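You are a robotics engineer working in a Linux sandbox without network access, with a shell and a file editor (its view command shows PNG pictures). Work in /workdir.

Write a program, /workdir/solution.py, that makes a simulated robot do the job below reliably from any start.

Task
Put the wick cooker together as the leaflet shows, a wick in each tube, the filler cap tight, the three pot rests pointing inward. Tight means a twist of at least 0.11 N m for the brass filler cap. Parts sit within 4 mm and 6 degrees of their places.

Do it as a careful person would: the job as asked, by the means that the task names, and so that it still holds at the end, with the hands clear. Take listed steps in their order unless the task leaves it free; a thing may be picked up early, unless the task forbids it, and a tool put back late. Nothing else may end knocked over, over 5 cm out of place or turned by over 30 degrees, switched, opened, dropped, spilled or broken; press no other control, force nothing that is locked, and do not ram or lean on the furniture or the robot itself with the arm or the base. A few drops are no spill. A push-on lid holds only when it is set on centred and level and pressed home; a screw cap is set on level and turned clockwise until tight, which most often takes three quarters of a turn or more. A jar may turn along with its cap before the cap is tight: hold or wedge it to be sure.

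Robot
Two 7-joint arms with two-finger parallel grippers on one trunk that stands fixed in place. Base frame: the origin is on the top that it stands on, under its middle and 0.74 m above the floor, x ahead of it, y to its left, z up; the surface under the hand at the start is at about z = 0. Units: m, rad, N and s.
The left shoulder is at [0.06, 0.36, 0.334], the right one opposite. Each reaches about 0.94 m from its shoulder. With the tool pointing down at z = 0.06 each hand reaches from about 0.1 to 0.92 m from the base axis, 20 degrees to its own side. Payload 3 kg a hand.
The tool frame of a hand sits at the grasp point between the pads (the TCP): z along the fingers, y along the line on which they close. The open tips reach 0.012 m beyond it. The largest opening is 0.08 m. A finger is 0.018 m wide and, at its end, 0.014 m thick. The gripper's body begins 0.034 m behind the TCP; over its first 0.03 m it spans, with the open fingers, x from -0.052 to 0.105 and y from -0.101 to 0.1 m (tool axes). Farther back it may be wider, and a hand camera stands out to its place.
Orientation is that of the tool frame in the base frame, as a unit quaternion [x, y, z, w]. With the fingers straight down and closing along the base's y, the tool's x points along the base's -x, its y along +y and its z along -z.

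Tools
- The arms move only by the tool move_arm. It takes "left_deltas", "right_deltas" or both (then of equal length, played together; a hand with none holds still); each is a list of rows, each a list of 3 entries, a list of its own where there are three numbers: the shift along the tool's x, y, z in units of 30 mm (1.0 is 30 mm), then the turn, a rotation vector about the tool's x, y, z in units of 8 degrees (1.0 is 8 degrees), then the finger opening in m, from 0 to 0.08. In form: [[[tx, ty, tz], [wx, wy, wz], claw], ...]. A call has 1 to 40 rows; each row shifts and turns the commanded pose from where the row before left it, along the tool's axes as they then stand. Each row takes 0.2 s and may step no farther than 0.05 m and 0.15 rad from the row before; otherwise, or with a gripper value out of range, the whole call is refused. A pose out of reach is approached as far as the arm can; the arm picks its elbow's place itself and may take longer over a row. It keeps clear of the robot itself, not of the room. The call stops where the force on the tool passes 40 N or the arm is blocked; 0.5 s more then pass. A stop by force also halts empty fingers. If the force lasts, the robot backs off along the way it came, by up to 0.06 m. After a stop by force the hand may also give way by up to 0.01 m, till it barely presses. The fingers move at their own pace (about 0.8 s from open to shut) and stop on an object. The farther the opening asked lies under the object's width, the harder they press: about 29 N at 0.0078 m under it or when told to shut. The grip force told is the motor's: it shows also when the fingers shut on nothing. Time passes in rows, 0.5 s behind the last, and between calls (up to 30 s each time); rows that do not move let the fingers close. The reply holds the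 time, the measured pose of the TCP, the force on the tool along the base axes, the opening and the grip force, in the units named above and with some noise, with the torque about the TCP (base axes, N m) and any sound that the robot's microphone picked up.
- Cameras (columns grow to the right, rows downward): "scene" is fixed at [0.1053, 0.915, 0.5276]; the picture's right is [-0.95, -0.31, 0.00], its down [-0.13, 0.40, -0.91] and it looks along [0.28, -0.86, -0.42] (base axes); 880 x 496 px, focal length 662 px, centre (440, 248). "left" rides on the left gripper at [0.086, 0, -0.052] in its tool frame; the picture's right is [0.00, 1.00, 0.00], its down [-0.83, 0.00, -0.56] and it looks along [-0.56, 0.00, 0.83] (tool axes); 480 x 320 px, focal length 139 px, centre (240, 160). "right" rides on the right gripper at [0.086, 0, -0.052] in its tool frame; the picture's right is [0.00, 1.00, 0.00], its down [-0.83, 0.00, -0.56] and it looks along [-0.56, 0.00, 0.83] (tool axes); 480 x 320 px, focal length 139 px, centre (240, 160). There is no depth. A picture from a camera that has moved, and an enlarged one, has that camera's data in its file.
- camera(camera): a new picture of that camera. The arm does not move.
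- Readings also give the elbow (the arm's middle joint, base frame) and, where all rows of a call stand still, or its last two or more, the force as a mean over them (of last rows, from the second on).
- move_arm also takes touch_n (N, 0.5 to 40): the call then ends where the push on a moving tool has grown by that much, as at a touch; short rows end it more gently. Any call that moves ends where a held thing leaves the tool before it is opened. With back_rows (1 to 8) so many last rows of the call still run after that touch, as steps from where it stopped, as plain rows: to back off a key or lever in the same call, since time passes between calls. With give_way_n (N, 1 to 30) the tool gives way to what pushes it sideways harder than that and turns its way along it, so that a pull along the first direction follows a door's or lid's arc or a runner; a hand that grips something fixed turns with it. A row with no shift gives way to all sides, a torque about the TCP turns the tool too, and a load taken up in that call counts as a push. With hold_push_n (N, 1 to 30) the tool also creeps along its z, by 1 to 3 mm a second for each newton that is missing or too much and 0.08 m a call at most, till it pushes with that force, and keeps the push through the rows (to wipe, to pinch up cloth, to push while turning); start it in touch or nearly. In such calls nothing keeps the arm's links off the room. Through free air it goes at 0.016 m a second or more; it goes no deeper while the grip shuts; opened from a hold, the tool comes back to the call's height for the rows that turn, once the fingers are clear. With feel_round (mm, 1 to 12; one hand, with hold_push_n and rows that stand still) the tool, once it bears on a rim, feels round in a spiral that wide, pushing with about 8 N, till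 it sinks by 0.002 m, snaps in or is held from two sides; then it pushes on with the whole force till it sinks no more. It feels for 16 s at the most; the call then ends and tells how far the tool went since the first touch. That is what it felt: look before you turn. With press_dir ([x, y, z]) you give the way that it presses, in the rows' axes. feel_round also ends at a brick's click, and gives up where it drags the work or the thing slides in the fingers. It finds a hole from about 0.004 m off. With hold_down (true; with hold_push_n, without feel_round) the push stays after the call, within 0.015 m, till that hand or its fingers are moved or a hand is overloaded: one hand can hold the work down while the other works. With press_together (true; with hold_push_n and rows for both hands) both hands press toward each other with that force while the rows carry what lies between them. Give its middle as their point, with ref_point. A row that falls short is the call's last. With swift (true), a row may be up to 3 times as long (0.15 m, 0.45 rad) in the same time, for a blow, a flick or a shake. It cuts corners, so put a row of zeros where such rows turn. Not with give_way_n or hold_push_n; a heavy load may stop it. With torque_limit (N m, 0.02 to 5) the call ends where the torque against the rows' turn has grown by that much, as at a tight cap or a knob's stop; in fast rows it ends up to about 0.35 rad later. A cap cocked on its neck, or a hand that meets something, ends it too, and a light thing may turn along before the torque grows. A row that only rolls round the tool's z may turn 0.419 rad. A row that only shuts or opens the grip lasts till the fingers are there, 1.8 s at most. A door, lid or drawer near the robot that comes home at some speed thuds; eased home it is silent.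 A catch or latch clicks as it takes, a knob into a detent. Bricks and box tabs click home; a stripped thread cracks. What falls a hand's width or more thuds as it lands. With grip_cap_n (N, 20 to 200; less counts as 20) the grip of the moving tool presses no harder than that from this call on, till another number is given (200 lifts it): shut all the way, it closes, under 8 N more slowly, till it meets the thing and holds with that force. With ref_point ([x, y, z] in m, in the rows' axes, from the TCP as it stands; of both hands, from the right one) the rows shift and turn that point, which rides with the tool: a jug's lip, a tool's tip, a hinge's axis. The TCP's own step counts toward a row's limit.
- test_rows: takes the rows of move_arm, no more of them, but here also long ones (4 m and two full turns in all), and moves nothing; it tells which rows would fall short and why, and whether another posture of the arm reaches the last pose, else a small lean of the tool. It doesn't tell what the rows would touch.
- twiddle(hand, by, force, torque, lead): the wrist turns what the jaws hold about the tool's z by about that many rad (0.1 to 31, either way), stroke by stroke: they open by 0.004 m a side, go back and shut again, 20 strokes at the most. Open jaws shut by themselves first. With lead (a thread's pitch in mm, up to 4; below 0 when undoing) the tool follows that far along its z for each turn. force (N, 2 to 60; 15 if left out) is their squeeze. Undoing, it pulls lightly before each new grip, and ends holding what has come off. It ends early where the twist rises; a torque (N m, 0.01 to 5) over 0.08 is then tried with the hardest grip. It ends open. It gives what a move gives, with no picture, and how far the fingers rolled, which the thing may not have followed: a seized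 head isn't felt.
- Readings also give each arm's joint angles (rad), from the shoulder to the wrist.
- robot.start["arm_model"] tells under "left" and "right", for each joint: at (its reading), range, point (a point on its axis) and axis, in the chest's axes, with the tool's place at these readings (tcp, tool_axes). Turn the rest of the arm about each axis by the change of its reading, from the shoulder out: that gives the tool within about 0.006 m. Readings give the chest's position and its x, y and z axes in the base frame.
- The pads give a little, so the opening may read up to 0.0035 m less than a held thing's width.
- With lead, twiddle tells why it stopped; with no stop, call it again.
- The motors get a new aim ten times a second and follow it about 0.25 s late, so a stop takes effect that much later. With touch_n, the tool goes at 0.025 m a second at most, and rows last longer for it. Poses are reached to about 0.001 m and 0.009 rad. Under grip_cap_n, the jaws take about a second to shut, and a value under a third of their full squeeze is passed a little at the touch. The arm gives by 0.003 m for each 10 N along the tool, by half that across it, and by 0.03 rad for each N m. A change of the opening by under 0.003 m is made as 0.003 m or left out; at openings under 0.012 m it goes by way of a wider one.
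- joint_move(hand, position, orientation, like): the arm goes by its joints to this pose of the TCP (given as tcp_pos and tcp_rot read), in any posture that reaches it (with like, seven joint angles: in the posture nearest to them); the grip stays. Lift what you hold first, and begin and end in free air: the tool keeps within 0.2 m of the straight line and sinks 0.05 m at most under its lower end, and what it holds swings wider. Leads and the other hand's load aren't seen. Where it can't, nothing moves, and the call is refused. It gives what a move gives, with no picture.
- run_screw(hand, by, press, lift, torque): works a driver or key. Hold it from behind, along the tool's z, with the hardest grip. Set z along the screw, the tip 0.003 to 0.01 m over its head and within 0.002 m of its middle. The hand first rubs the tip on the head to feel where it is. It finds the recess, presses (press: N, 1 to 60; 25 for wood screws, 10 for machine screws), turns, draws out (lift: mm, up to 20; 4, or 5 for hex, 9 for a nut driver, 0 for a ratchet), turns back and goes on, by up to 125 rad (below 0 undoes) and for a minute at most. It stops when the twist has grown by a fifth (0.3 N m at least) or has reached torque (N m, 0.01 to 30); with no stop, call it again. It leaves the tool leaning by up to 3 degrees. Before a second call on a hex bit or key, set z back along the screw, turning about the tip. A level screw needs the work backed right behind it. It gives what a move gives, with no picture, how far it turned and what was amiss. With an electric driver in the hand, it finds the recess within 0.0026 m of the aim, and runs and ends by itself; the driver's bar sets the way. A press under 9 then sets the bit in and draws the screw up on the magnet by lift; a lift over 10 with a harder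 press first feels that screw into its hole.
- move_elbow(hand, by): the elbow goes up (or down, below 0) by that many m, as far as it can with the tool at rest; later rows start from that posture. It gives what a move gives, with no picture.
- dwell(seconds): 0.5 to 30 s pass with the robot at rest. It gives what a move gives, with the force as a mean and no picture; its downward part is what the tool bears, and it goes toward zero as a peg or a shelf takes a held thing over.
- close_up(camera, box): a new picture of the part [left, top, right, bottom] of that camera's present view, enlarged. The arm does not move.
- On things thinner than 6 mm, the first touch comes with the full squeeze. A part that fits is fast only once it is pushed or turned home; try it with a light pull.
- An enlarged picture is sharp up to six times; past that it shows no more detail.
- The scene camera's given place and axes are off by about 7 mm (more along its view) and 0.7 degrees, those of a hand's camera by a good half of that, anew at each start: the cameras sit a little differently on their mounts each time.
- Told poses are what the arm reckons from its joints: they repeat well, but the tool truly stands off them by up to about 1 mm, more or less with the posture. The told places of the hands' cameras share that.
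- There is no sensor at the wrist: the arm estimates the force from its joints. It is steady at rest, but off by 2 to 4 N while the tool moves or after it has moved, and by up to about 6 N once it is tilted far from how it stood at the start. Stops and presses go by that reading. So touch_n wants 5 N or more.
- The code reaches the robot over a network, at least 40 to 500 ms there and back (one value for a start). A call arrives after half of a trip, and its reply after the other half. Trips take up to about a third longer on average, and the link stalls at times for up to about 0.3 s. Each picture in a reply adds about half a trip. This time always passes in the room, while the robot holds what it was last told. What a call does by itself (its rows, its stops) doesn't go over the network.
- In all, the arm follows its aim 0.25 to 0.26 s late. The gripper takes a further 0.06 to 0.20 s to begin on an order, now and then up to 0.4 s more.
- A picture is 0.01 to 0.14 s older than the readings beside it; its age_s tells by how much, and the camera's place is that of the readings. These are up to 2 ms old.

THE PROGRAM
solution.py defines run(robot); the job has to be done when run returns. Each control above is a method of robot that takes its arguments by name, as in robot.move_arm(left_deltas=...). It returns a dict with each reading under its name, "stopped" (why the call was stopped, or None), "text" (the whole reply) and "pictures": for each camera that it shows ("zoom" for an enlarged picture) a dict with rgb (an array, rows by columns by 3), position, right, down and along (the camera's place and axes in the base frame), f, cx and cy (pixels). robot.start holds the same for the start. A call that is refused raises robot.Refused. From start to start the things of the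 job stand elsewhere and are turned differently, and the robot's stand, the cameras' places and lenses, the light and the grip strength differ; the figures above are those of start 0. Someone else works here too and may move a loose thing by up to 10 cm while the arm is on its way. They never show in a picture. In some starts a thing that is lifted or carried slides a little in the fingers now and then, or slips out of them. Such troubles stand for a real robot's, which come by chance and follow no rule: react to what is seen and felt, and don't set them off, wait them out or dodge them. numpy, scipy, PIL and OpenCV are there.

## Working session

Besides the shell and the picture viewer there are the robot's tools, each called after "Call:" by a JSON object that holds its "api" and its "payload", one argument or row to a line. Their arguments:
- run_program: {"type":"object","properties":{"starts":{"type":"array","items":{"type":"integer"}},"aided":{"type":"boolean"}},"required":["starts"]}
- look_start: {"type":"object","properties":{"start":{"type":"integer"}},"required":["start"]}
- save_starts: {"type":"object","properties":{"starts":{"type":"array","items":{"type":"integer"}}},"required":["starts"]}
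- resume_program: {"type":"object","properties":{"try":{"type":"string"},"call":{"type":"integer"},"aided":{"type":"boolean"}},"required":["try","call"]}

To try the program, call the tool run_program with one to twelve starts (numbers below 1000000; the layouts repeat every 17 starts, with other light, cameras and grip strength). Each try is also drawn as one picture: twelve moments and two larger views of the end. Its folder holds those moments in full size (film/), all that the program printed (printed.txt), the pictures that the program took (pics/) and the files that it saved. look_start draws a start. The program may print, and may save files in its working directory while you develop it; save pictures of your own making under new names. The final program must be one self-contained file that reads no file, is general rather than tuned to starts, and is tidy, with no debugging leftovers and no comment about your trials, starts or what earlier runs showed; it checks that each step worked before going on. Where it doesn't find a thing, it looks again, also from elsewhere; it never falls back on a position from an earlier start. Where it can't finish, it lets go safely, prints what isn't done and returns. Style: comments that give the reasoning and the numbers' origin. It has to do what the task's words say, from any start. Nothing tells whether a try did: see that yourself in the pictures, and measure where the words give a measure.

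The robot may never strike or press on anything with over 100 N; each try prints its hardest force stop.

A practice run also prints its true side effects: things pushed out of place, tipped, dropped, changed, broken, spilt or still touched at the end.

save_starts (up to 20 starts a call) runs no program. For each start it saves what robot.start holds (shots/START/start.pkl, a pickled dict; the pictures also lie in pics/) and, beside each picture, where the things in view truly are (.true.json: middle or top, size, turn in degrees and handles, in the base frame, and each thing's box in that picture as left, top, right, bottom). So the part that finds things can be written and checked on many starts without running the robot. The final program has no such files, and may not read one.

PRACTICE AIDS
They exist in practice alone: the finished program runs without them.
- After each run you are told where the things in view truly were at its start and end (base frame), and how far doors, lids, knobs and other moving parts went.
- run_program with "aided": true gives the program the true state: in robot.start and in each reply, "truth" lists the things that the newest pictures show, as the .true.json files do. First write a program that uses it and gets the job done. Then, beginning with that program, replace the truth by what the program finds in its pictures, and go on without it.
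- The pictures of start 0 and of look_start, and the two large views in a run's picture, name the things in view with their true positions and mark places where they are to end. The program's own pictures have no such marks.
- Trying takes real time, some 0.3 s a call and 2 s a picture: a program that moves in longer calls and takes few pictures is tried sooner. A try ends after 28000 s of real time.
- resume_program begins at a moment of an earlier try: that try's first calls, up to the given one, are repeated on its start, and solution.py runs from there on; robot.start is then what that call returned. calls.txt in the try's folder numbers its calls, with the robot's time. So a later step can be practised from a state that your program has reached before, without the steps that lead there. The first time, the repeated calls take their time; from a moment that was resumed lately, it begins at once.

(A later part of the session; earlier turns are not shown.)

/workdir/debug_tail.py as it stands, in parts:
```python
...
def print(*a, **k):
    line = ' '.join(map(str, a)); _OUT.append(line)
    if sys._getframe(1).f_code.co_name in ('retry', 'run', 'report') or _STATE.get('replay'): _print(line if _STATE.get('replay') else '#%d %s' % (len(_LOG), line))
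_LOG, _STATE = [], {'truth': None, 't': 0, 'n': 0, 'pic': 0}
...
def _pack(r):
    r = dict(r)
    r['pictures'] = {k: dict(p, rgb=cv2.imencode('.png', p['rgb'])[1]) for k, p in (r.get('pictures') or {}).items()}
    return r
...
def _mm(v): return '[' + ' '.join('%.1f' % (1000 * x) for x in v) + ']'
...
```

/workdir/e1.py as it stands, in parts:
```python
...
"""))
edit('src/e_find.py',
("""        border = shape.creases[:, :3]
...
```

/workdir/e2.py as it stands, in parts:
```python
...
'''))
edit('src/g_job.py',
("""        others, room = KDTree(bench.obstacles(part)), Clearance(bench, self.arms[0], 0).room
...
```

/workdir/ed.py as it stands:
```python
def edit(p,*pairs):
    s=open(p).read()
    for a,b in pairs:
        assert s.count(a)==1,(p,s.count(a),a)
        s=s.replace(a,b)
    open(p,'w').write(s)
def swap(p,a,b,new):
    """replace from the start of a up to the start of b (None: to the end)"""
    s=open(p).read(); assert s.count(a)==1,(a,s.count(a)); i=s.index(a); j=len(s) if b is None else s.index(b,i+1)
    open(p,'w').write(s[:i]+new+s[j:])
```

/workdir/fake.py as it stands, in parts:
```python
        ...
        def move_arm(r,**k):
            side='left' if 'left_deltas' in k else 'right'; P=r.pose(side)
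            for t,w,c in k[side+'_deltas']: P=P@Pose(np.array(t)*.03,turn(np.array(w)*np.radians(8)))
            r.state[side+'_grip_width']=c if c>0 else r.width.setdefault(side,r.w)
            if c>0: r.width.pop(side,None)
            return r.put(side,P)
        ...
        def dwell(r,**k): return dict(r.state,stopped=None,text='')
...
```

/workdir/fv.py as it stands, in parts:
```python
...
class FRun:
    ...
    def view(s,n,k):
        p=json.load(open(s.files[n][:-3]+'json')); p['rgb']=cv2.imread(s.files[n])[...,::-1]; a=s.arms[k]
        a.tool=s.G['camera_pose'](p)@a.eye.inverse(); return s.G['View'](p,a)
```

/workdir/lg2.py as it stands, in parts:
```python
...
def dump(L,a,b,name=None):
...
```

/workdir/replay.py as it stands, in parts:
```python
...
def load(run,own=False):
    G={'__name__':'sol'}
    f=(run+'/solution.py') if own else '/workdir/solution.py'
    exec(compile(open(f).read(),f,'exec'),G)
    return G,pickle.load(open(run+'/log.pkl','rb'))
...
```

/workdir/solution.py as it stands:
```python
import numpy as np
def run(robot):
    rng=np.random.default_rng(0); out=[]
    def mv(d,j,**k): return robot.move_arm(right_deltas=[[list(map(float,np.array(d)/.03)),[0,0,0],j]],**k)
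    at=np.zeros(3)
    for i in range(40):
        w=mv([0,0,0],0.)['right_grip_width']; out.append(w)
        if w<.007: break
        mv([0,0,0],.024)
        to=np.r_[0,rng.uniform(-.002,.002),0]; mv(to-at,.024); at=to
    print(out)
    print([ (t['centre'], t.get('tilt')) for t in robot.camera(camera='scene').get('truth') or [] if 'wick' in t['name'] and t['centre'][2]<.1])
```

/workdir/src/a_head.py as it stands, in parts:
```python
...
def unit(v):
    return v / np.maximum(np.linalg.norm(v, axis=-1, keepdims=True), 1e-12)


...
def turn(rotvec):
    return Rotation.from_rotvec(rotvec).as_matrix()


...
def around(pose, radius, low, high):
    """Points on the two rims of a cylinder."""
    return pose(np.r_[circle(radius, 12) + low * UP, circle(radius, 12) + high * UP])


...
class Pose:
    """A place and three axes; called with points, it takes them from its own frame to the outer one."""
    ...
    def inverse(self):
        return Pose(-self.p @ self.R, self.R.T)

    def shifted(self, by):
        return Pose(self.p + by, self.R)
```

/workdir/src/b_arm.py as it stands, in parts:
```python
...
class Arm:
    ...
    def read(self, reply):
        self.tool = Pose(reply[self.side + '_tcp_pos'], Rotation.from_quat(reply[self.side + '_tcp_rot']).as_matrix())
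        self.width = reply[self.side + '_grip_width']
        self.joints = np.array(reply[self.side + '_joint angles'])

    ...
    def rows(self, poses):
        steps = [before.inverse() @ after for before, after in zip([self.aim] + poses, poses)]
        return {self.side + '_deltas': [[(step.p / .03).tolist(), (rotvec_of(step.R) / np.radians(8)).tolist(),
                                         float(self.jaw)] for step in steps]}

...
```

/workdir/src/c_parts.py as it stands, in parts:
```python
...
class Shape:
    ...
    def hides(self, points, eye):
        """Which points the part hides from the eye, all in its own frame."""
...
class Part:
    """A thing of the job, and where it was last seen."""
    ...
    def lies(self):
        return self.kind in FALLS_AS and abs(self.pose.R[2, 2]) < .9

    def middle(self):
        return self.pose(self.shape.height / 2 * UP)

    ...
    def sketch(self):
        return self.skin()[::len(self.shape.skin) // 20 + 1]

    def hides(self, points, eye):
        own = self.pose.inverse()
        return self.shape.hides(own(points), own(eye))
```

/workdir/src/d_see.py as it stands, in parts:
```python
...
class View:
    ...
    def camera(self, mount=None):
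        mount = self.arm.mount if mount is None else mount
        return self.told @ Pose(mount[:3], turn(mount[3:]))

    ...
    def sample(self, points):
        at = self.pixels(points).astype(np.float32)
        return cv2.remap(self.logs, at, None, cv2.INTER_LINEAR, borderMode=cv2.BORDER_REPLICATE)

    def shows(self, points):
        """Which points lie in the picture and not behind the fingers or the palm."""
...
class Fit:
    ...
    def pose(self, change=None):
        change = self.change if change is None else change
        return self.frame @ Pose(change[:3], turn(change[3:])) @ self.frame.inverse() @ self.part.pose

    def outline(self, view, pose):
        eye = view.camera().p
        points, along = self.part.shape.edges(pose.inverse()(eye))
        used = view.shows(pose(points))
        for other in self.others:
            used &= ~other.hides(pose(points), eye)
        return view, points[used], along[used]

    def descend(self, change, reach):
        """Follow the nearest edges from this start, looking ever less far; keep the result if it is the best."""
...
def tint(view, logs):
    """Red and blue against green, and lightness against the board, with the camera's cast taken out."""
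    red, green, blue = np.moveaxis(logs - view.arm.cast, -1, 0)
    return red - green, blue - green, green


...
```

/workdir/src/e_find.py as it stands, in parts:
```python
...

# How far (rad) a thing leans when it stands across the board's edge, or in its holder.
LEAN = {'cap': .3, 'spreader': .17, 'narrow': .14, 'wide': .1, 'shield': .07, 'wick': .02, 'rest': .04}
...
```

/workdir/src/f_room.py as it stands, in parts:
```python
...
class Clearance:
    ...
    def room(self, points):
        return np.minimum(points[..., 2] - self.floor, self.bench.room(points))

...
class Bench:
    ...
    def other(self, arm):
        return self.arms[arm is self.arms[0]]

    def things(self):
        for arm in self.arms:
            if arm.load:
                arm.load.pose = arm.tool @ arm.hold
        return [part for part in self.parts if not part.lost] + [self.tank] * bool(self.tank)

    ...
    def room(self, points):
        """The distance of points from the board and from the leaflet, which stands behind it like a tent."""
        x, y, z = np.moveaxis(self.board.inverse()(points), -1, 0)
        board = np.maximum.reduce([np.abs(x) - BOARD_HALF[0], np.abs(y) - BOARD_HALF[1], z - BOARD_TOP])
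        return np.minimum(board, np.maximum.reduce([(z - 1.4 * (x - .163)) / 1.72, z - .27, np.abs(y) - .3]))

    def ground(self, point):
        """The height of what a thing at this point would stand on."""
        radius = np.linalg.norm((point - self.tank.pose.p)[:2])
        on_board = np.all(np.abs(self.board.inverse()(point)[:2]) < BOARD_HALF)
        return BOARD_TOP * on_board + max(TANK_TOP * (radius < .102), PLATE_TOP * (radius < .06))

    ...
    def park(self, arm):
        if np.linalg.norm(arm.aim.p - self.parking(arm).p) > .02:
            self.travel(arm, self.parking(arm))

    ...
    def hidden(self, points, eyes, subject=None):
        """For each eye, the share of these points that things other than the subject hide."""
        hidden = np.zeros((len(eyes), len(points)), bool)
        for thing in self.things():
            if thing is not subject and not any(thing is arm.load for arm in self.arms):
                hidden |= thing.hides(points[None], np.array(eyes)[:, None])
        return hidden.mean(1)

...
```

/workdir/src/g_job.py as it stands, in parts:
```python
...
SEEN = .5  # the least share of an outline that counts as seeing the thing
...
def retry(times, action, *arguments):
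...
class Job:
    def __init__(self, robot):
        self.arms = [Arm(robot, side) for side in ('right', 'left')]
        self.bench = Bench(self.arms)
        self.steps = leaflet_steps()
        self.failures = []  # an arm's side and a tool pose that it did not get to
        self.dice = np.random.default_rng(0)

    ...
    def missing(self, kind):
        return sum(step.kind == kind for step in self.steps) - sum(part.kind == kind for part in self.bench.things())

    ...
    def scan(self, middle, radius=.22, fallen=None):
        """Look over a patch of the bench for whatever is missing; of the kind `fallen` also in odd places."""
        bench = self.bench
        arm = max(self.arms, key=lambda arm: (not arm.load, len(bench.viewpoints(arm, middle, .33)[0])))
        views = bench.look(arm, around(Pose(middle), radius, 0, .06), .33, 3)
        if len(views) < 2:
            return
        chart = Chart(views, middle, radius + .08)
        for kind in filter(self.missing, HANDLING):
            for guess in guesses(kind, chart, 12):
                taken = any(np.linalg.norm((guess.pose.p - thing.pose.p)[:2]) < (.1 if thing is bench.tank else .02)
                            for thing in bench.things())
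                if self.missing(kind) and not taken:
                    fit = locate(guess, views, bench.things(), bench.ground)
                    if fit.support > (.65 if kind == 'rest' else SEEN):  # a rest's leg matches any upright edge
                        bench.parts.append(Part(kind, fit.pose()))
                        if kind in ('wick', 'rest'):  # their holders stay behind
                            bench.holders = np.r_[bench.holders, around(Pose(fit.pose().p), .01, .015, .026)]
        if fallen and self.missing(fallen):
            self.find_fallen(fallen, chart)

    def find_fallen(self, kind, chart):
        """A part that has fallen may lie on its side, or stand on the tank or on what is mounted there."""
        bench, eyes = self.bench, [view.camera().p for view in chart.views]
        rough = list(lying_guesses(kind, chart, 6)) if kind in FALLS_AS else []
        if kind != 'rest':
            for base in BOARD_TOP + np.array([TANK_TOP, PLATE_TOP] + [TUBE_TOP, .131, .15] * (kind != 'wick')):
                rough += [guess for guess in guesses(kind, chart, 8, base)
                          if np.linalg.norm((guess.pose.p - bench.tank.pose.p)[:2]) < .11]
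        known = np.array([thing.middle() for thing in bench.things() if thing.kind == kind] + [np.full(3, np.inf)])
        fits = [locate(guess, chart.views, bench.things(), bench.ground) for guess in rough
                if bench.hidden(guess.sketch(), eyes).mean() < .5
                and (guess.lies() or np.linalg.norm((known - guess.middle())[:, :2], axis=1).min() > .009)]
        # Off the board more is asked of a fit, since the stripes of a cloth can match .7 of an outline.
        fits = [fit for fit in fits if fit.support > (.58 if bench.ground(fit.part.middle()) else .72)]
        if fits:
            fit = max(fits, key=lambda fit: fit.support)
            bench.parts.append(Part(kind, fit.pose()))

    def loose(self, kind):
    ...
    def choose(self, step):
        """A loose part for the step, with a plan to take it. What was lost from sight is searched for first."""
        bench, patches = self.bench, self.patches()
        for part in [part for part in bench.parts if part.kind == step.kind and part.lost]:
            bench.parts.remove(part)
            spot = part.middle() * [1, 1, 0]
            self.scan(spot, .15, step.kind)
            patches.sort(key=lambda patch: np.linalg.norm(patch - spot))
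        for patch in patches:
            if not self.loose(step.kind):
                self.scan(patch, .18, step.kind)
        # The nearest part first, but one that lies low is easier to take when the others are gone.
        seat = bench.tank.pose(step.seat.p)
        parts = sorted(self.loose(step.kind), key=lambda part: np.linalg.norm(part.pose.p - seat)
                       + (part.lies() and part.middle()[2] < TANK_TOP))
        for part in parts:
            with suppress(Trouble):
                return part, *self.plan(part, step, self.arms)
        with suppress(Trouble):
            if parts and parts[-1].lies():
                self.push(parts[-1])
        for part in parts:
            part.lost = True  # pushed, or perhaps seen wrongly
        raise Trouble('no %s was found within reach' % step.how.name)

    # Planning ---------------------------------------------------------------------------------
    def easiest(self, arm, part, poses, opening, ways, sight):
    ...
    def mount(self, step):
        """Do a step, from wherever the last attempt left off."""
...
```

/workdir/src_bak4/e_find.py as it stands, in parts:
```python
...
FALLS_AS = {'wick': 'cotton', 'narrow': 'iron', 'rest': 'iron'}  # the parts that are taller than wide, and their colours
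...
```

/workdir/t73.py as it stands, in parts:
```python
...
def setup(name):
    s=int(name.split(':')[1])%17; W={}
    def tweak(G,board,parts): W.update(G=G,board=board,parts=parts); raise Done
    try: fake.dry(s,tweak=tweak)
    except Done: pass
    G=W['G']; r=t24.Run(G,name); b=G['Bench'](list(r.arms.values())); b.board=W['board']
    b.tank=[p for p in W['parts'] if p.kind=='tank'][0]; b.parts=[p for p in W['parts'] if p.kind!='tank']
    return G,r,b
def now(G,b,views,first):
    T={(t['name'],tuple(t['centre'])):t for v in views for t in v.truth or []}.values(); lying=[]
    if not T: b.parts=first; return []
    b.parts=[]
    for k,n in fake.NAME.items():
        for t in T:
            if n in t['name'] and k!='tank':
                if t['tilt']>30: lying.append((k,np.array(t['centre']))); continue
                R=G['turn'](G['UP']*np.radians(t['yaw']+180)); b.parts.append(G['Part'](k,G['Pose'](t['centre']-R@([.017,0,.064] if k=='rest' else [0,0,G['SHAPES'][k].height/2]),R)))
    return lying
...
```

```bash
cd /workdir && sed -i "s/if t\['tilt'\]>30: lying/if t['tilt']>30 and k in G['FALLS_AS']: lying/" t73.py && export OMP_NUM_THREADS=1 OPENBLAS_NUM_THREADS=1; (timeout 570 python t73.py v/c2.pkl 041:1 041:4 039:0 038:0 > v/o1.txt 2>&1 & timeout 570 python t73.py v/c3.pkl 037:0 036:28 034:1 033:4 032:5 > v/o2.txt 2>&1; wait); cat v/o1.txt v/o2.txt | grep -c False;  cat v/o1.txt v/o2.txt | grep True | tr '\n' ';'; tail -2 v/o2.txt
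```

```text
26
041:1 106 wick 0.70 True;041:1 162 rest 0.83 True;041:1 177 rest 0.79 True;041:4 171 rest 0.89 True;041:4 221 rest 0.87 True;041:4 221 rest 0.88 True;041:4 221 rest 0.52 True;041:4 228 rest 0.77 True;041:4 228 rest 0.71 True;041:4 234 rest 0.88 True;041:4 234 rest 0.82 True;039:0 87 wick 0.82 True;039:0 159 wick 0.65 True;039:0 170 wick 0.72 True;039:0 179 wick 0.79 True;038:0 86 wick 0.65 True;038:0 144 wick 0.69 True;038:0 144 wick 0.66 True;038:0 199 wick 0.71 True;038:0 199 wick 0.65 True;038:0 199 wick 0.76 True;038:0 256 wick 0.63 True;038:0 256 wick 0.73 True;038:0 256 wick 0.75 True;037:0 271 rest 0.83 True;037:0 320 rest 0.85 True;037:0 320 rest 0.55 True;037:0 320 rest 0.57 True;037:0 338 rest 0.65 True;037:0 338 rest 0.65 True;037:0 357 rest 0.71 True;037:0 357 rest 0.78 True;036:28 510 rest 0.89 True;036:28 540 rest 0.80 True;036:28 573 rest 0.85 True;036:28 604 rest 0.91 True;033:4 631 rest 0.83 True;033:4 631 rest 0.90 True;033:4 645 rest 0.92 True;033:4 645 rest 0.87 True;033:4 694 rest 0.91 True;033:4 694 rest 0.92 True;033:4 740 rest 0.80 True;033:4 740 rest 0.76 True;033:4 740 rest 0.76 True
033:4 740 rest 0.58 False
```

```bash
cd /workdir && cat > t74.py <<'EOF'
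import pickle,numpy as np,t73,itertools
C=sum((pickle.load(open('v/c%d.pkl'%i,'rb')) for i in (1,2,3)),[]); rows=[]
for name,grp in itertools.groupby(C,key=lambda c:c[0]):
    G,r,b=t73.setup(name); first=b.parts; Pose,UP=G['Pose'],G['UP']
    for _,idx,kind,p,R,sup,ok in grp:
        views=[r.view(i) for i in idx]; t73.now(G,b,views,first); part=G['Part'](kind,Pose(p,R)); sh=part.shape
        ch=[]
        for d in G['circle'](.014,8):
            q=G['Part'](kind,part.pose.shifted(d)); ch.append(G['Fit'](q,views,[1e-4]*6,others=b.things()).descend(np.zeros(6),.001).support)
        ins,outs,ends=[],[],[]
        for v in views:
            eye=v.camera().p; side=G['unit'](np.cross(part.pose.R[:,2],eye-part.middle())); ax=part.pose(np.linspace(.003,sh.height-.003,24)[:,None]*UP)
            col=lambda P:(G['COLOURS'][G['FALLS_AS'][kind]](*G['tint'](v,v.sample(P[None])))[0],v.shows(P)&~np.any([t.hides(P,eye) for t in b.things()],0))
            def mean(P):
                c,s=col(P); return list(c[s])
            ins+=mean(ax); outs+=sum((mean(ax+k*(sh.girth/2+w)*side) for k in(1,-1) for w in (.004,.008,.012)),[]); ends+=mean(part.pose(np.array([-.012,-.009,-.006,sh.height+.006,sh.height+.009,sh.height+.012])[:,None]*UP))
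        rows.append((kind,ok,sup,np.mean(ch),np.mean(ins or [0]),np.mean(outs or [0]),np.mean(ends or [0]),len(ins),name,idx[-1],b.board.inverse()(part.middle())))
pickle.dump(rows,open('v/rows.pkl','wb'))
for x in sorted(rows,key=lambda x:(x[0],x[1],-(x[2]-x[3]))):
    if x[2]>.57: print(x[0][:4],'T' if x[1] else '-','sup %.2f ch %.2f in %.2f out %.2f end %.2f n%d'%x[2:8],x[8],x[9],x[10].round(2))
EOF
python t74.py > v/o1.txt; grep -c . v/o1.txt; grep ^wick v/o1.txt | head -22;  grep '^wick T' v/o1.txt; grep -v ^wick v/o1.txt | grep ' - '; grep '^rest T' v/o1.txt | tail -8
```

```text
79
wick - sup 0.73 ch 0.15 in 1.00 out 0.46 end 0.24 n71 038:0 199 [ 0.19 -0.17  0.04]
wick - sup 0.67 ch 0.28 in 0.28 out 0.41 end 0.48 n72 040:31 50 [ 0.04 -0.4   0.03]
wick - sup 0.80 ch 0.42 in 0.02 out 0.35 end 0.29 n48 040:31 50 [ 0.17 -0.49  0.  ]
wick - sup 0.60 ch 0.23 in 0.14 out 0.04 end 0.18 n36 041:1 106 [ 0.15 -0.04  0.01]
wick - sup 0.71 ch 0.35 in 0.22 out 0.33 end 0.52 n72 040:33 50 [ 0.04 -0.4   0.03]
wick - sup 0.70 ch 0.36 in 1.00 out 0.49 end 1.00 n33 039:0 159 [ 0.16 -0.15  0.03]
wick - sup 0.69 ch 0.35 in 0.46 out 0.19 end 0.03 n42 039:0 159 [ 0.14 -0.16  0.06]
wick - sup 0.73 ch 0.42 in 0.11 out 0.29 end 0.08 n48 040:33 50 [ 0.16 -0.47  0.  ]
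wick - sup 0.68 ch 0.39 in 0.92 out 0.26 end 0.17 n72 040:32 59 [ 0.03 -0.39  0.04]
wick - sup 0.71 ch 0.44 in 0.73 out 0.13 end 0.61 n58 040:33 50 [ 0.06 -0.44  0.04]
wick - sup 0.67 ch 0.41 in 0.24 out 0.30 end 0.20 n48 038:0 199 [ 0.02 -0.38  0.04]
wick - sup 0.64 ch 0.38 in 0.99 out 0.25 end 0.85 n34 040:32 69 [0.15 0.14 0.06]
wick - sup 0.64 ch 0.39 in 0.89 out 0.18 end 0.59 n72 040:31 50 [ 0.05 -0.41  0.06]
wick - sup 0.65 ch 0.40 in 0.99 out 0.41 end 0.89 n52 040:32 59 [ 0.15 -0.09  0.03]
wick - sup 0.61 ch 0.36 in 0.97 out 0.33 end 0.67 n42 040:32 69 [0.15 0.16 0.08]
wick - sup 0.71 ch 0.48 in 0.85 out 0.18 end 0.59 n71 040:32 59 [ 0.14 -0.41  0.04]
wick - sup 0.60 ch 0.38 in 0.56 out 0.35 end 0.19 n48 040:31 50 [ 0.06 -0.48  0.  ]
wick - sup 0.59 ch 0.38 in 0.39 out 0.36 end 0.17 n72 040:32 59 [ 0.02 -0.43  0.  ]
wick - sup 0.58 ch 0.37 in 0.62 out 0.34 end 0.53 n44 041:1 106 [0.14 0.06 0.03]
wick - sup 0.75 ch 0.55 in 0.99 out 0.53 end 1.00 n43 041:1 106 [0.16 0.1  0.03]
wick - sup 0.67 ch 0.47 in 0.79 out 0.25 end 0.75 n39 040:31 61 [0.16 0.12 0.04]
wick - sup 0.63 ch 0.44 in 0.74 out 0.30 end 0.72 n43 039:0 159 [ 0.14 -0.05  0.03]
wick T sup 0.82 ch 0.20 in 1.00 out 0.00 end 0.00 n72 039:0 87 [-0.04 -0.14  0.01]
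wick T sup 0.79 ch 0.20 in 1.00 out 0.00 end 0.00 n72 039:0 179 [-0.05 -0.14  0.01]
wick T sup 0.71 ch 0.16 in 0.99 out 0.00 end 0.07 n72 038:0 199 [-0.   -0.21  0.01]
wick T sup 0.75 ch 0.21 in 0.95 out 0.00 end 0.07 n63 038:0 256 [-0.06 -0.11  0.02]
wick T sup 0.70 ch 0.19 in 1.00 out 0.00 end 0.00 n72 041:1 106 [-0.06 -0.15  0.01]
wick T sup 0.76 ch 0.26 in 0.98 out 0.00 end 0.00 n68 038:0 199 [-0.07 -0.11  0.01]
wick T sup 0.73 ch 0.23 in 0.96 out 0.04 end 0.00 n72 038:0 256 [-0.04 -0.14  0.01]
wick T sup 0.69 ch 0.22 in 1.00 out 0.01 end 0.00 n72 038:0 144 [-0.04 -0.14  0.01]
wick T sup 0.65 ch 0.19 in 1.00 out 0.00 end 0.00 n72 039:0 159 [-0.05 -0.14  0.01]
wick T sup 0.72 ch 0.26 in 1.00 out 0.00 end 0.00 n60 039:0 170 [-0.05 -0.14  0.01]
wick T sup 0.65 ch 0.22 in 0.99 out 0.00 end 0.05 n72 038:0 199 [-0.04 -0.14  0.01]
wick T sup 0.65 ch 0.23 in 1.00 out 0.00 end 0.00 n72 038:0 86 [-0.04 -0.14  0.01]
wick T sup 0.63 ch 0.22 in 1.00 out 0.00 end 0.00 n72 038:0 256 [-0.01 -0.21  0.01]
wick T sup 0.66 ch 0.28 in 1.00 out 0.00 end 0.00 n63 038:0 144 [-0.07 -0.11  0.01]
narr - sup 0.71 ch 0.41 in 0.00 out 0.00 end 0.00 n0 040:31 61 [-0.06 -0.02  0.06]
narr - sup 0.57 ch 0.33 in 0.74 out 0.00 end 0.59 n48 040:33 50 [ 0.18 -0.09  0.06]
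narr - sup 0.65 ch 0.44 in 0.00 out 0.43 end 0.00 n0 040:31 61 [-0.02 -0.01  0.07]
rest - sup 0.88 ch 0.34 in 0.91 out 0.02 end 1.00 n61 033:4 694 [-0.11 -0.11  0.01]
rest - sup 0.85 ch 0.35 in 0.78 out 0.02 end 0.89 n62 033:4 631 [-0.1  -0.11  0.01]
rest - sup 0.74 ch 0.25 in 0.95 out 0.03 end 1.00 n63 033:4 645 [-0.13 -0.09  0.01]
rest - sup 0.80 ch 0.32 in 0.00 out 0.01 end 0.00 n9 036:28 573 [-0.08  0.07  0.06]
rest - sup 0.62 ch 0.19 in 0.67 out 0.06 end 0.34 n72 036:28 573 [0.1  0.18 0.01]
rest - sup 0.61 ch 0.19 in 0.78 out 0.01 end 0.50 n68 041:1 177 [ 0.03 -0.16  0.01]
rest - sup 0.62 ch 0.23 in 0.76 out 0.00 end 0.49 n72 036:28 604 [-0.07  0.29  0.02]
rest - sup 0.59 ch 0.24 in 0.73 out 0.19 end 0.41 n72 037:0 357 [ 0.06 -0.19  0.01]
rest - sup 0.58 ch 0.28 in 0.86 out 0.01 end 0.97 n63 033:4 740 [-0.1  -0.11  0.01]
rest - sup 0.68 ch 0.46 in 0.54 out 0.07 end 0.23 n54 040:31 50 [ 0.14 -0.44  0.05]
rest - sup 0.65 ch 0.47 in 0.59 out 0.10 end 0.00 n46 040:33 50 [ 0.16 -0.46  0.03]
rest T sup 0.80 ch 0.28 in 0.97 out 0.08 end 0.03 n72 033:4 740 [-0.13 -0.13  0.01]
rest T sup 0.77 ch 0.26 in 0.99 out 0.24 end 0.11 n72 041:4 228 [ 0.01 -0.14  0.03]
rest T sup 0.82 ch 0.36 in 1.00 out 0.26 end 0.27 n72 041:4 234 [ 0.05 -0.12  0.03]
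rest T sup 0.71 ch 0.27 in 0.66 out 0.23 end 0.00 n72 037:0 357 [ 0.04 -0.18  0.02]
rest T sup 0.71 ch 0.29 in 1.00 out 0.28 end 0.34 n72 041:4 228 [ 0.05 -0.12  0.03]
rest T sup 0.65 ch 0.25 in 0.98 out 0.31 end 0.17 n72 037:0 338 [ 0.01 -0.19  0.01]
rest T sup 0.65 ch 0.29 in 0.92 out 0.28 end 0.00 n72 037:0 338 [ 0.04 -0.18  0.02]
rest T sup 0.57 ch 0.31 in 0.80 out 0.14 end 0.18 n72 037:0 320 [ 0.04 -0.2   0.03]
```

```bash
cd /workdir && cat > e3.py <<'EOF'
from ed import *
edit('src/e_find.py',
('''# How far (rad) a thing leans when''','''def stands_out(part, views, others):
    """How much more of a lying part's colour shows along its axis than beside it and beyond its ends."""
    shape, along, samples = part.shape, part.pose.R[:, 2], ([], [], [])
    axis = part.pose(np.linspace(.003, shape.height - .003, 24)[:, None] * UP)
    gaps = shape.girth / 2 + np.array([.004, .008, .012])[:, None]
    ends = np.r_[axis[0] - gaps * along, axis[-1] + gaps * along]
    for view in views:
        eye = view.camera().p
        flanks = np.vstack([axis + gap * unit(np.cross(along, eye - axis[0])) for gap in np.r_[gaps, -gaps]])
        for values, points in zip(samples, (axis, flanks, ends)):
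            shown = view.shows(points) & ~np.any([other.hides(points, eye) for other in others], 0)
            values += list(COLOURS[FALLS_AS[part.kind]](*tint(view, view.sample(points[None])))[0, shown])
    inside, beside, beyond = (np.mean(values or 0) for values in samples)
    return inside - beside - beyond


# How far (rad) a thing leans when'''))
edit('src/g_job.py',
("""        self.dice = np""","""        self.dead_ends = []  # where parts were believed to be, but could not be taken
        self.dice = np"""),
("""                if self.missing(kind) and not taken:
""","""                if self.missing(kind) and not taken and not self.suspect(guess):
"""),
("""                if bench.hidden(guess.sketch(), eyes).mean() < .5
""","""                if bench.hidden(guess.sketch(), eyes).mean() < .5 and not self.suspect(guess)
"""),
("""        # Off the board more is asked of a fit, since the stripes of a cloth can match .7 of an outline.
        fits = [fit for fit in fits if fit.support > (.58 if bench.ground(fit.part.middle()) else .72)]
        if fits:
            fit = max(fits, key=lambda fit: fit.support)
            bench.parts.append(Part(kind, fit.pose()))
""","""        for fit in sorted(fits, key=lambda fit: -fit.support):
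            part = Part(kind, fit.pose())
            colour = stands_out(part, chart.views, bench.things()) if part.lies() else .42
            # Off the board more is asked, since the stripes of a cloth can match .8 of an outline.
            if fit.support > max(SEEN, (1 if bench.ground(part.middle()) else 1.25) - colour):
                bench.parts.append(part)
                return

    def suspect(self, guess):
        \"\"\"The leaflet's drawings match many an outline, and a spot that has failed twice may hold nothing.\"\"\"
        middle = guess.middle()
        return self.bench.room(middle) < -.003 or sum(np.linalg.norm(middle - end) < .02 for end in self.dead_ends) > 1
"""),
("""            bench.parts.remove(part)
""","""            bench.parts.remove(part)
            self.dead_ends.append(part.middle())
"""),
("""            part.lost = True  # pushed, or perhaps seen wrongly
""","""            part.lost = True  # pushed, or perhaps seen wrongly
        if not parts:
            self.dead_ends.clear()
"""))
EOF
python e3.py; cat > t75.py <<'EOF'
import pickle,numpy as np,t73,itertools
C=sum((pickle.load(open('v/c%d.pkl'%i,'rb')) for i in (1,2,3)),[]); rows=[]
for name,grp in itertools.groupby(C,key=lambda c:c[0]):
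    G,r,b=t73.setup(name); first=b.parts
    for _,idx,kind,p,R,sup,ok in grp:
        views=[r.view(i) for i in idx]; t73.now(G,b,views,first); part=G['Part'](kind,G['Pose'](p,R))
        rows.append((kind,ok,round(sup+G['stands_out'](part,views,b.things())-(1 if b.ground(part.middle()) else 1.25),2)))
for k in('wick','rest','narrow'):
    for ok in(True,False): print(k,ok,sorted([float(x[2]) for x in rows if x[:2]==(k,ok)],reverse=not ok)[:12])
EOF
python t75.py
cat > x72.py <<'EOF'
import numpy as np
from scipy.spatial.transform import Rotation
def run(robot):
    rng=np.random.default_rng(1); out=[]
    def mv(d,j,**k): return robot.move_arm(right_deltas=[[list(map(float,np.array(d)/.03)),[0,0,0],j]],**k)
    r=mv([0,0,0],.024)
    for i in range(50):
        T=[t for t in robot.close_up(camera='right',box=[200,20,280,120])['truth'] if 'wick' in t['name'] and t['centre'][2]<.1 and t['centre'][0]>.3]
        if not T or T[0]['tilt']>3: print('fell after release'); break
        R=Rotation.from_quat(r['right_tcp_rot']).as_matrix(); d=R.T@((np.array(T[0]['centre'])-r['right_tcp_pos'])*[1,1,0])
        e=np.r_[rng.uniform(-.0012,.0012,2),0]; mv(d+e,.024)
        CLOSE
        out.append(round(w*1e4))
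        if w<.007: print(e); break
        r=mv([0,0,0],.024)
    print(out)
EOF
sed "s/CLOSE/w=mv([0,0,0],0.)['right_grip_width']/" x72.py > solution.py
```

```text
wick True [0.58, 0.61, 0.63, 0.63, 0.65, 0.65, 0.65, 0.66, 0.68, 0.7, 0.72, 0.74]
wick False [-0.06, -0.07, -0.2, -0.41, -0.43, -0.45, -0.49, -0.5, -0.61, -0.66, -0.67, -0.67]
rest True [-0.55, -0.26, 0.03, 0.1, 0.15, 0.2, 0.2, 0.2, 0.22, 0.28, 0.29, 0.33]
rest False [-0.11, -0.11, -0.11, -0.11, -0.11, -0.15, -0.2, -0.22, -0.25, -0.26, -0.27, -0.3]
narrow True []
narrow False [-0.22, -0.4, -0.77, -1.26]
```

Call:
{"api": "resume_program", "payload": {
  "try": "042_start37",
  "call": 244,
  "aided": true
}}

```text
start 37: the program ran to its end; ended at 631 s after 201 calls; force stops 1, the hardest at 40 N; side effects: ws leg0 is still touched; picture: runs/046_start37/film.png
truly, at the start (base frame, m): green fuel tank middle [0.362, 0.018, 0.062], turned -90.0 degrees; cotton wick middle [0.252, -0.152, 0.041], turned -90.0 degrees; cotton wick middle [0.252, -0.2, 0.041], turned -90.0 degrees; cotton wick middle [0.252, -0.248, 0.041], turned -90.0 degrees; cotton wick middle [0.302, -0.152, 0.041], turned -90.0 degrees; cotton wick middle [0.302, -0.2, 0.041], turned -90.0 degrees; cotton wick middle [0.302, -0.248, 0.041], turned -90.0 degrees; narrow burner sleeve middle [0.204, 0.378, 0.047], turned 148.0 degrees; wide burner sleeve middle [0.144, 0.202, 0.043], turned -3.0 degrees; wind shield middle [0.38, 0.293, 0.054], turned -79.0 degrees; flame spreader middle [0.291, -0.339, 0.021], turned 121.0 degrees; iron pot rest middle [0.438, -0.147, 0.072], turned 0.0 degrees; iron pot rest middle [0.438, -0.197, 0.072], turned 0.0 degrees; iron pot rest middle [0.438, -0.247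, 0.072], turned 0.0 degrees; brass filler cap middle [0.459, -0.325, 0.016], turned 38.0 degrees; leaflet middle [0.635, -0.013, 0.133], turned -90.0 degrees
truly, at the end (base frame, m): green fuel tank middle [0.362, 0.018, 0.062], turned -90.0 degrees; cotton wick middle [0.362, -0.02, 0.106], turned -150.0 degrees; cotton wick middle [0.394, 0.036, 0.106], turned 75.0 degrees; cotton wick middle [0.252, -0.248, 0.041], turned -90.0 degrees; cotton wick middle [0.329, -0.002, 0.106], turned -120.0 degrees; cotton wick middle [0.395, -0.001, 0.106], turned 121.0 degrees; cotton wick middle [0.384, -0.109, 0.041], turned -106.0 degrees; narrow burner sleeve middle [0.204, 0.379, 0.047], turned 148.0 degrees; wide burner sleeve middle [0.144, 0.202, 0.043], turned -3.0 degrees; wind shield middle [0.38, 0.293, 0.054], turned -79.0 degrees; flame spreader middle [0.291, -0.339, 0.021], turned 121.0 degrees; iron pot rest middle [0.442, -0.145, 0.073], turned 0.0 degrees; iron pot rest middle [0.438, -0.197, 0.071], turned 0.0 degrees; iron pot rest middle [0.438, -0.247, 0.071], turned 0.0 degrees; brass filler cap middle [0.275, 0.018, 0.074], turned 98.0 degrees; blue work board middle [0.362, 0.018, 0.018], turned -90.0 degrees
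[87, 87, 87, 87, 87, 84, 84, 84, 81, 84, 84, 84, 84, 84, 84, 84, 84, 87, 84, 84, 84, 84, 84, 84, 84, 84, 84, 81, 84, 84, 84, 84, 84, 84, 84, 81, 84, 84, 84, 84, 81, 81, 81, 81, 84, 84, 81, 81, 81, 81]
```

Call:
{"api": "save_starts", "payload": {
  "starts": [37]
}}

```text
shots/37: start.pkl, pics/000_scene.true.json, pics/000_right.true.json, pics/000_left.true.json
```

```bash
cd /workdir; cat > x70.py <<'EOF'
import pickle
def run(robot):
    start = pickle.load(open('/workdir/shots/37/start.pkl', 'rb'))
    rb = robot.robot; now = rb.dwell(seconds=.5); robot.start = start; _LOG[0] = ('start', {}, _pack(start))
    job = Job(robot); b = job.bench; cal = pickle.load(open('/workdir/v/m37.pkl', 'rb'))
    robot.dwell(seconds=.5)
    for arm in job.arms:
        arm.read(now); arm.aim, arm.jaw = arm.tool, arm.width; arm.mount, arm.cast = cal[arm.side[0]]
        print('  mount', arm.side, _mm(arm.mount[:3]), np.degrees(arm.mount[3:]).round(2))
    b.board = Pose([.362, .018, 0]); b.tank = Part('tank', Pose([.362, .018, .008], turn(UP * np.pi))); b.floor = TALLEST_LOOSE
    for k, p in (('narrow', [.204, .378, .004]), ('wide', [.144, .202, 0]), ('shield', [.38, .293, .008]), ('spreader', [.291, -.339, .008])): b.parts.append(Part(k, Pose(p)))
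    for y in (-.147, -.197, -.247):
        b.parts.append(Part('rest', Pose([.455, y, .008], turn(UP * np.pi)))); b.holders = np.r_[b.holders, around(Pose([.455, y, .008]), .01, .015, .026)]
    for x, y in product((.252, .302), (-.152, -.2, -.248)): b.holders = np.r_[b.holders, around(Pose([x, y, .008]), .01, .015, .026)]
    for s in job.steps[:6]:
        s.part = Part(s.kind, b.tank.pose @ s.seat); s.part.seat = s.seat; s.done = True; b.parts.append(s.part)
    b.parts.append(Part('wick', Pose([.355, -.125, .008]))); b.parts[-1].lost = True
    try: retry(6, job.mount, job.steps[6]); print('DONE')
    except Trouble as t: print('FAILED', t)
    for arm in job.arms: b.park(arm)
EOF
cat > xb.sh <<'EOF'
python - "$1" <<'PY'
import sys,glob
open('solution.py','w').write('\n\n'.join(open(f).read() for f in sorted(glob.glob('src/*.py')))+'\n'+open(sys.argv[1]).read()+open('debug_tail.py').read())
PY
EOF
sh xb.sh x70.py
```

```text
(no output)
```

Call:
{"api": "resume_program", "payload": {
  "try": "042_start37",
  "call": 279,
  "aided": true
}}

```text
start 37: the program ran to its end; ended at 692 s after 74 calls; force stops 0; side effects: ws wick5 is still touched; picture: runs/048_start37/film.png
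truly, at the start (base frame, m): green fuel tank middle [0.362, 0.018, 0.062], turned -90.0 degrees; cotton wick middle [0.252, -0.152, 0.041], turned -90.0 degrees; cotton wick middle [0.252, -0.2, 0.041], turned -90.0 degrees; cotton wick middle [0.252, -0.248, 0.041], turned -90.0 degrees; cotton wick middle [0.302, -0.152, 0.041], turned -90.0 degrees; cotton wick middle [0.302, -0.2, 0.041], turned -90.0 degrees; cotton wick middle [0.302, -0.248, 0.041], turned -90.0 degrees; narrow burner sleeve middle [0.204, 0.378, 0.047], turned 148.0 degrees; wide burner sleeve middle [0.144, 0.202, 0.043], turned -3.0 degrees; wind shield middle [0.38, 0.293, 0.054], turned -79.0 degrees; flame spreader middle [0.291, -0.339, 0.021], turned 121.0 degrees; iron pot rest middle [0.438, -0.147, 0.072], turned 0.0 degrees; iron pot rest middle [0.438, -0.197, 0.072], turned 0.0 degrees; iron pot rest middle [0.438, -0.247, 0.072], turned 0.0 degrees; brass filler cap middle [0.459, -0.325, 0.016], turned 38.0 degrees; leaflet middle [0.635, -0.013, 0.133], turned -90.0 degrees
truly, at the end (base frame, m): green fuel tank middle [0.362, 0.018, 0.062], turned -90.0 degrees; cotton wick middle [0.362, -0.02, 0.106], turned -150.0 degrees; cotton wick middle [0.394, 0.036, 0.106], turned 75.0 degrees; cotton wick middle [0.362, 0.055, 0.106], turned -165.0 degrees; cotton wick middle [0.329, -0.002, 0.106], turned -120.0 degrees; cotton wick middle [0.395, -0.001, 0.106], turned 121.0 degrees; cotton wick middle [0.325, 0.216, 0.762], turned 167.0 degrees; narrow burner sleeve middle [0.204, 0.379, 0.047], turned 148.0 degrees; wide burner sleeve middle [0.144, 0.202, 0.043], turned -3.0 degrees; wind shield middle [0.38, 0.293, 0.054], turned -79.0 degrees; flame spreader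 middle [0.291, -0.339, 0.021], turned 121.0 degrees; iron pot rest middle [0.438, -0.147, 0.071], turned 0.0 degrees; iron pot rest middle [0.438, -0.197, 0.071], turned 0.0 degrees; iron pot rest middle [0.438, -0.247, 0.071], turned 0.0 degrees; brass filler cap middle [0.275, 0.018, 0.074], turned 98.0 degrees
#2   mount right [-1.3 3.5 5.8] [ 0.27  0.01 -0.08]
#2   mount left [5.5 -3.2 -5.6] [ 0.1  -0.09 -0.17]
#56 Trying again: the other hand did not get hold of the wick.
#70 Trying again: the other hand did not get hold of the wick.
#72 Trying again: there is no clear way for the left arm.
#72 Trying again: there is no clear way for the left arm.
#72 Trying again: there is no clear way for the left arm.
#72 FAILED there is no clear way for the left arm
#74 calls 74 t 692 cpu 33
```

```bash
cd /workdir && grep -v "^    fit.*locate_lying" runs/048_start37/debug.txt | cut -c1-170 | tail -32; python lg2.py 048:37 44 72 wick 2>&1 | cut -c1-200 | tail -30
```

```text
  mount right [-1.3 3.5 5.8] [ 0.27  0.01 -0.08]
  mount left [5.5 -3.2 -5.6] [ 0.1  -0.09 -0.17]
== wick  call 2 t 548 cpu 0
  scan [ 0.355 -0.125  0.   ]
  scan [ 0.392 -0.202  0.   ]
  scan [ 0.332 -0.222  0.   ]
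  plan left [ 0.1572 -0.2555  0.0149] lean 20 yaw -128
  plan left [ 0.1572 -0.2555  0.0149] lean 20 yaw -128
    fit #33 confirm wick n1 sup 0.85 d [-0.1 0.0 0.0] [-0.   0.2 -0.2] tilt 89.8 err [-3.8 -2.5 -0.3] true tilt 90
   STOP 35 move_arm stopped in row 9 (left hand): the force on the tool changed by as much as was asked; the commanded pose now lies on the row's line, as far along as th
    fit #37 confirm wick n1 sup 0.98 d [-0.1 -0.2 0.6] [-0.   0.   0.1] tilt 90.0 err [-2.4 -2.5 1.3] true tilt 90
  picked call 40 w 0.0073
    fit #40 hand_over wick n1 sup 0.63 d [3.4 -0.1 1.5] [ 1.9 11.3  0.7] tilt 101.7 err [2.7 1.8 0.0] true tilt 75
    fit #50 hand_over wick n2 sup 0.50 d [0.9 0.0 0.3] [0.3 0.  0.1] tilt 75.7 err [-0.3 -0.5 18.4] true tilt 61
Trying again: the other hand did not get hold of the wick.
== wick  call 56 t 660 cpu 31
    fit #58 hand_over wick n1 sup 0.69 d [0.6 0.1 0.3] [-0.9  6.2  0.1] tilt 81.5 err [0.2 0.8 14.1] true tilt 61
    fit #64 hand_over wick n2 sup 0.53 d [0.1 -0.9 0.4] [-0.5  0.   0.1] tilt 78.2 err [-0.3 1.2 15.3] true tilt 64
Trying again: the other hand did not get hold of the wick.
== wick  call 70 t 682 cpu 33
Trying again: there is no clear way for the left arm.
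== wick  call 72 t 686 cpu 33
Trying again: there is no clear way for the left arm.
== wick  call 72 t 686 cpu 33
Trying again: there is no clear way for the left arm.
== wick  call 72 t 686 cpu 33
FAILED there is no clear way for the left arm
calls 74 t 692 cpu 33
44 joint l 0 {} [0.4199 0.2871 0.4193] z [ 0.002  0.002 -1.   ] F [0.8, -0.4, 0.6] w 0.0073 
45 joint l 0 {} [0.4825 0.0275 0.3785] z [-0.041 -0.533 -0.845] F [3.3, 2.1, -1.2] w 0.0073 
46 joint l 0 {} [ 0.4595 -0.1617  0.2597] z [ 0.003 -0.723 -0.691] F [1.6, 2.4, -0.1] w 0.0073 
47 joint r 0 {} [ 0.4748 -0.1828  0.5484] z [-0.474  0.481 -0.738] F [0.4, 0.0, -1.2] w 0.0241 
48 joint r 0 {} [ 0.4588 -0.2661  0.2694] z [-0.003  0.967 -0.254] F [1.8, 1.7, -0.6] w 0.0241 
49 close_up [('otton wick', [0.362, -0.02, 0.106], 0, -150.0), ('otton wick', [0.394, 0.036, 0.106], 0, 75.0), ('otton wick', [0.362, 0.055, 0.106], 0, -165.0), ('otton wick', [0.329, -0.002, 0.106], 
50 close_up [('otton wick', [0.362, -0.02, 0.106], 0, -150.0), ('otton wick', [0.394, 0.036, 0.106], 0, 75.0), ('otton wick', [0.362, 0.055, 0.106], 0, -165.0), ('otton wick', [0.329, -0.002, 0.106], 
51 move_ r 1 {} [ 0.4602 -0.2659  0.2696] z [-0.006  0.969 -0.246] F [1.9, 1.2, -0.6] w 0.0241 
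52 move_ r 12 {'touch_n': 6.0} [ 0.4597 -0.2179  0.2575] z [-0.006  0.969 -0.246] F [2.4, 0.8, -3.0] w 0.0241 
53 move_ r 1 {} [ 0.4597 -0.2179  0.2575] z [-0.006  0.969 -0.246] F [2.4, 0.8, -2.7] w 0.0 
54 move_ r 1 {} [ 0.4597 -0.2179  0.2574] z [-0.006  0.969 -0.246] F [2.5, 0.8, -2.7] w 0.0241 
55 move_ r 5 {} [ 0.46   -0.2665  0.2705] z [-0.006  0.969 -0.246] F [3.0, 1.6, -0.5] w 0.0241 
56 joint r 0 {} [ 0.4727 -0.1806  0.5493] z [-0.485  0.469 -0.738] F [1.5, 0.3, -3.0] w 0.0241 
57 joint r 0 {} [ 0.3233 -0.2162  0.8039] z [ 0.004  0.001 -1.   ] F [0.5, -1.5, -0.4] w 0.0241 
58 close_up [('otton wick', [0.362, -0.02, 0.106], 0, -150.0), ('otton wick', [0.394, 0.036, 0.106], 0, 75.0), ('otton wick', [0.362, 0.055, 0.106], 0, -165.0), ('otton wick', [0.329, -0.002, 0.106], 
59 move_ r 1 {} [ 0.3234 -0.2162  0.804 ] z [ 0.004  0.001 -1.   ] F [0.5, -1.5, -0.4] w 0.0241 
60 joint l 0 {} [ 0.5001 -0.1618  0.2599] z [-0.001 -0.758 -0.652] F [2.0, 0.5, 1.6] w 0.0073 
61 joint r 0 {} [ 0.4912 -0.1749  0.5448] z [-0.499  0.491 -0.714] F [1.0, 0.7, -2.1] w 0.0241 
62 joint r 0 {} [ 0.4992 -0.2665  0.2636] z [ 0.007  0.981 -0.195] F [2.5, 1.2, -0.9] w 0.0241 
63 close_up [('otton wick', [0.362, -0.02, 0.106], 0, -150.0), ('otton wick', [0.394, 0.036, 0.106], 0, 75.0), ('otton wick', [0.362, 0.055, 0.106], 0, -165.0), ('otton wick', [0.329, -0.002, 0.106], 
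64 close_up [('otton wick', [0.362, -0.02, 0.106], 0, -150.0), ('otton wick', [0.394, 0.036, 0.106], 0, 75.0), ('otton wick', [0.362, 0.055, 0.106], 0, -165.0), ('otton wick', [0.329, -0.002, 0.106], 
65 move_ r 1 {} [ 0.4991 -0.2674  0.2636] z [ 0.004  0.979 -0.206] F [1.5, 1.7, -1.8] w 0.0241 
66 move_ r 13 {'touch_n': 6.0} [ 0.4996 -0.2183  0.254 ] z [ 0.001  0.978 -0.207] F [2.3, 0.9, -1.2] w 0.0241 
67 move_ r 1 {} [ 0.4996 -0.2184  0.2539] z [ 0.001  0.978 -0.207] F [2.4, 1.0, -1.2] w 0.0 
68 move_ r 1 {} [ 0.4996 -0.2184  0.2539] z [ 0.001  0.978 -0.207] F [2.4, 0.9, -1.2] w 0.0241 
69 move_ r 5 {} [ 0.4996 -0.2686  0.2643] z [ 0.004  0.979 -0.206] F [3.3, 1.4, -1.5] w 0.0241 
70 joint r 0 {} [ 0.4881 -0.1716  0.5445] z [-0.501  0.476 -0.723] F [2.0, 0.5, -2.5] w 0.0241 
71 joint r 0 {} [ 0.323  -0.2164  0.804 ] z [ 0.001  0.004 -1.   ] F [2.1, -0.6, -1.2] w 0.0241 
72 joint l 0 {} [ 0.4581 -0.1065  0.6082] z [-0.273 -0.566 -0.778] F [2.8, 1.0, -0.4] w 0.0073 
```

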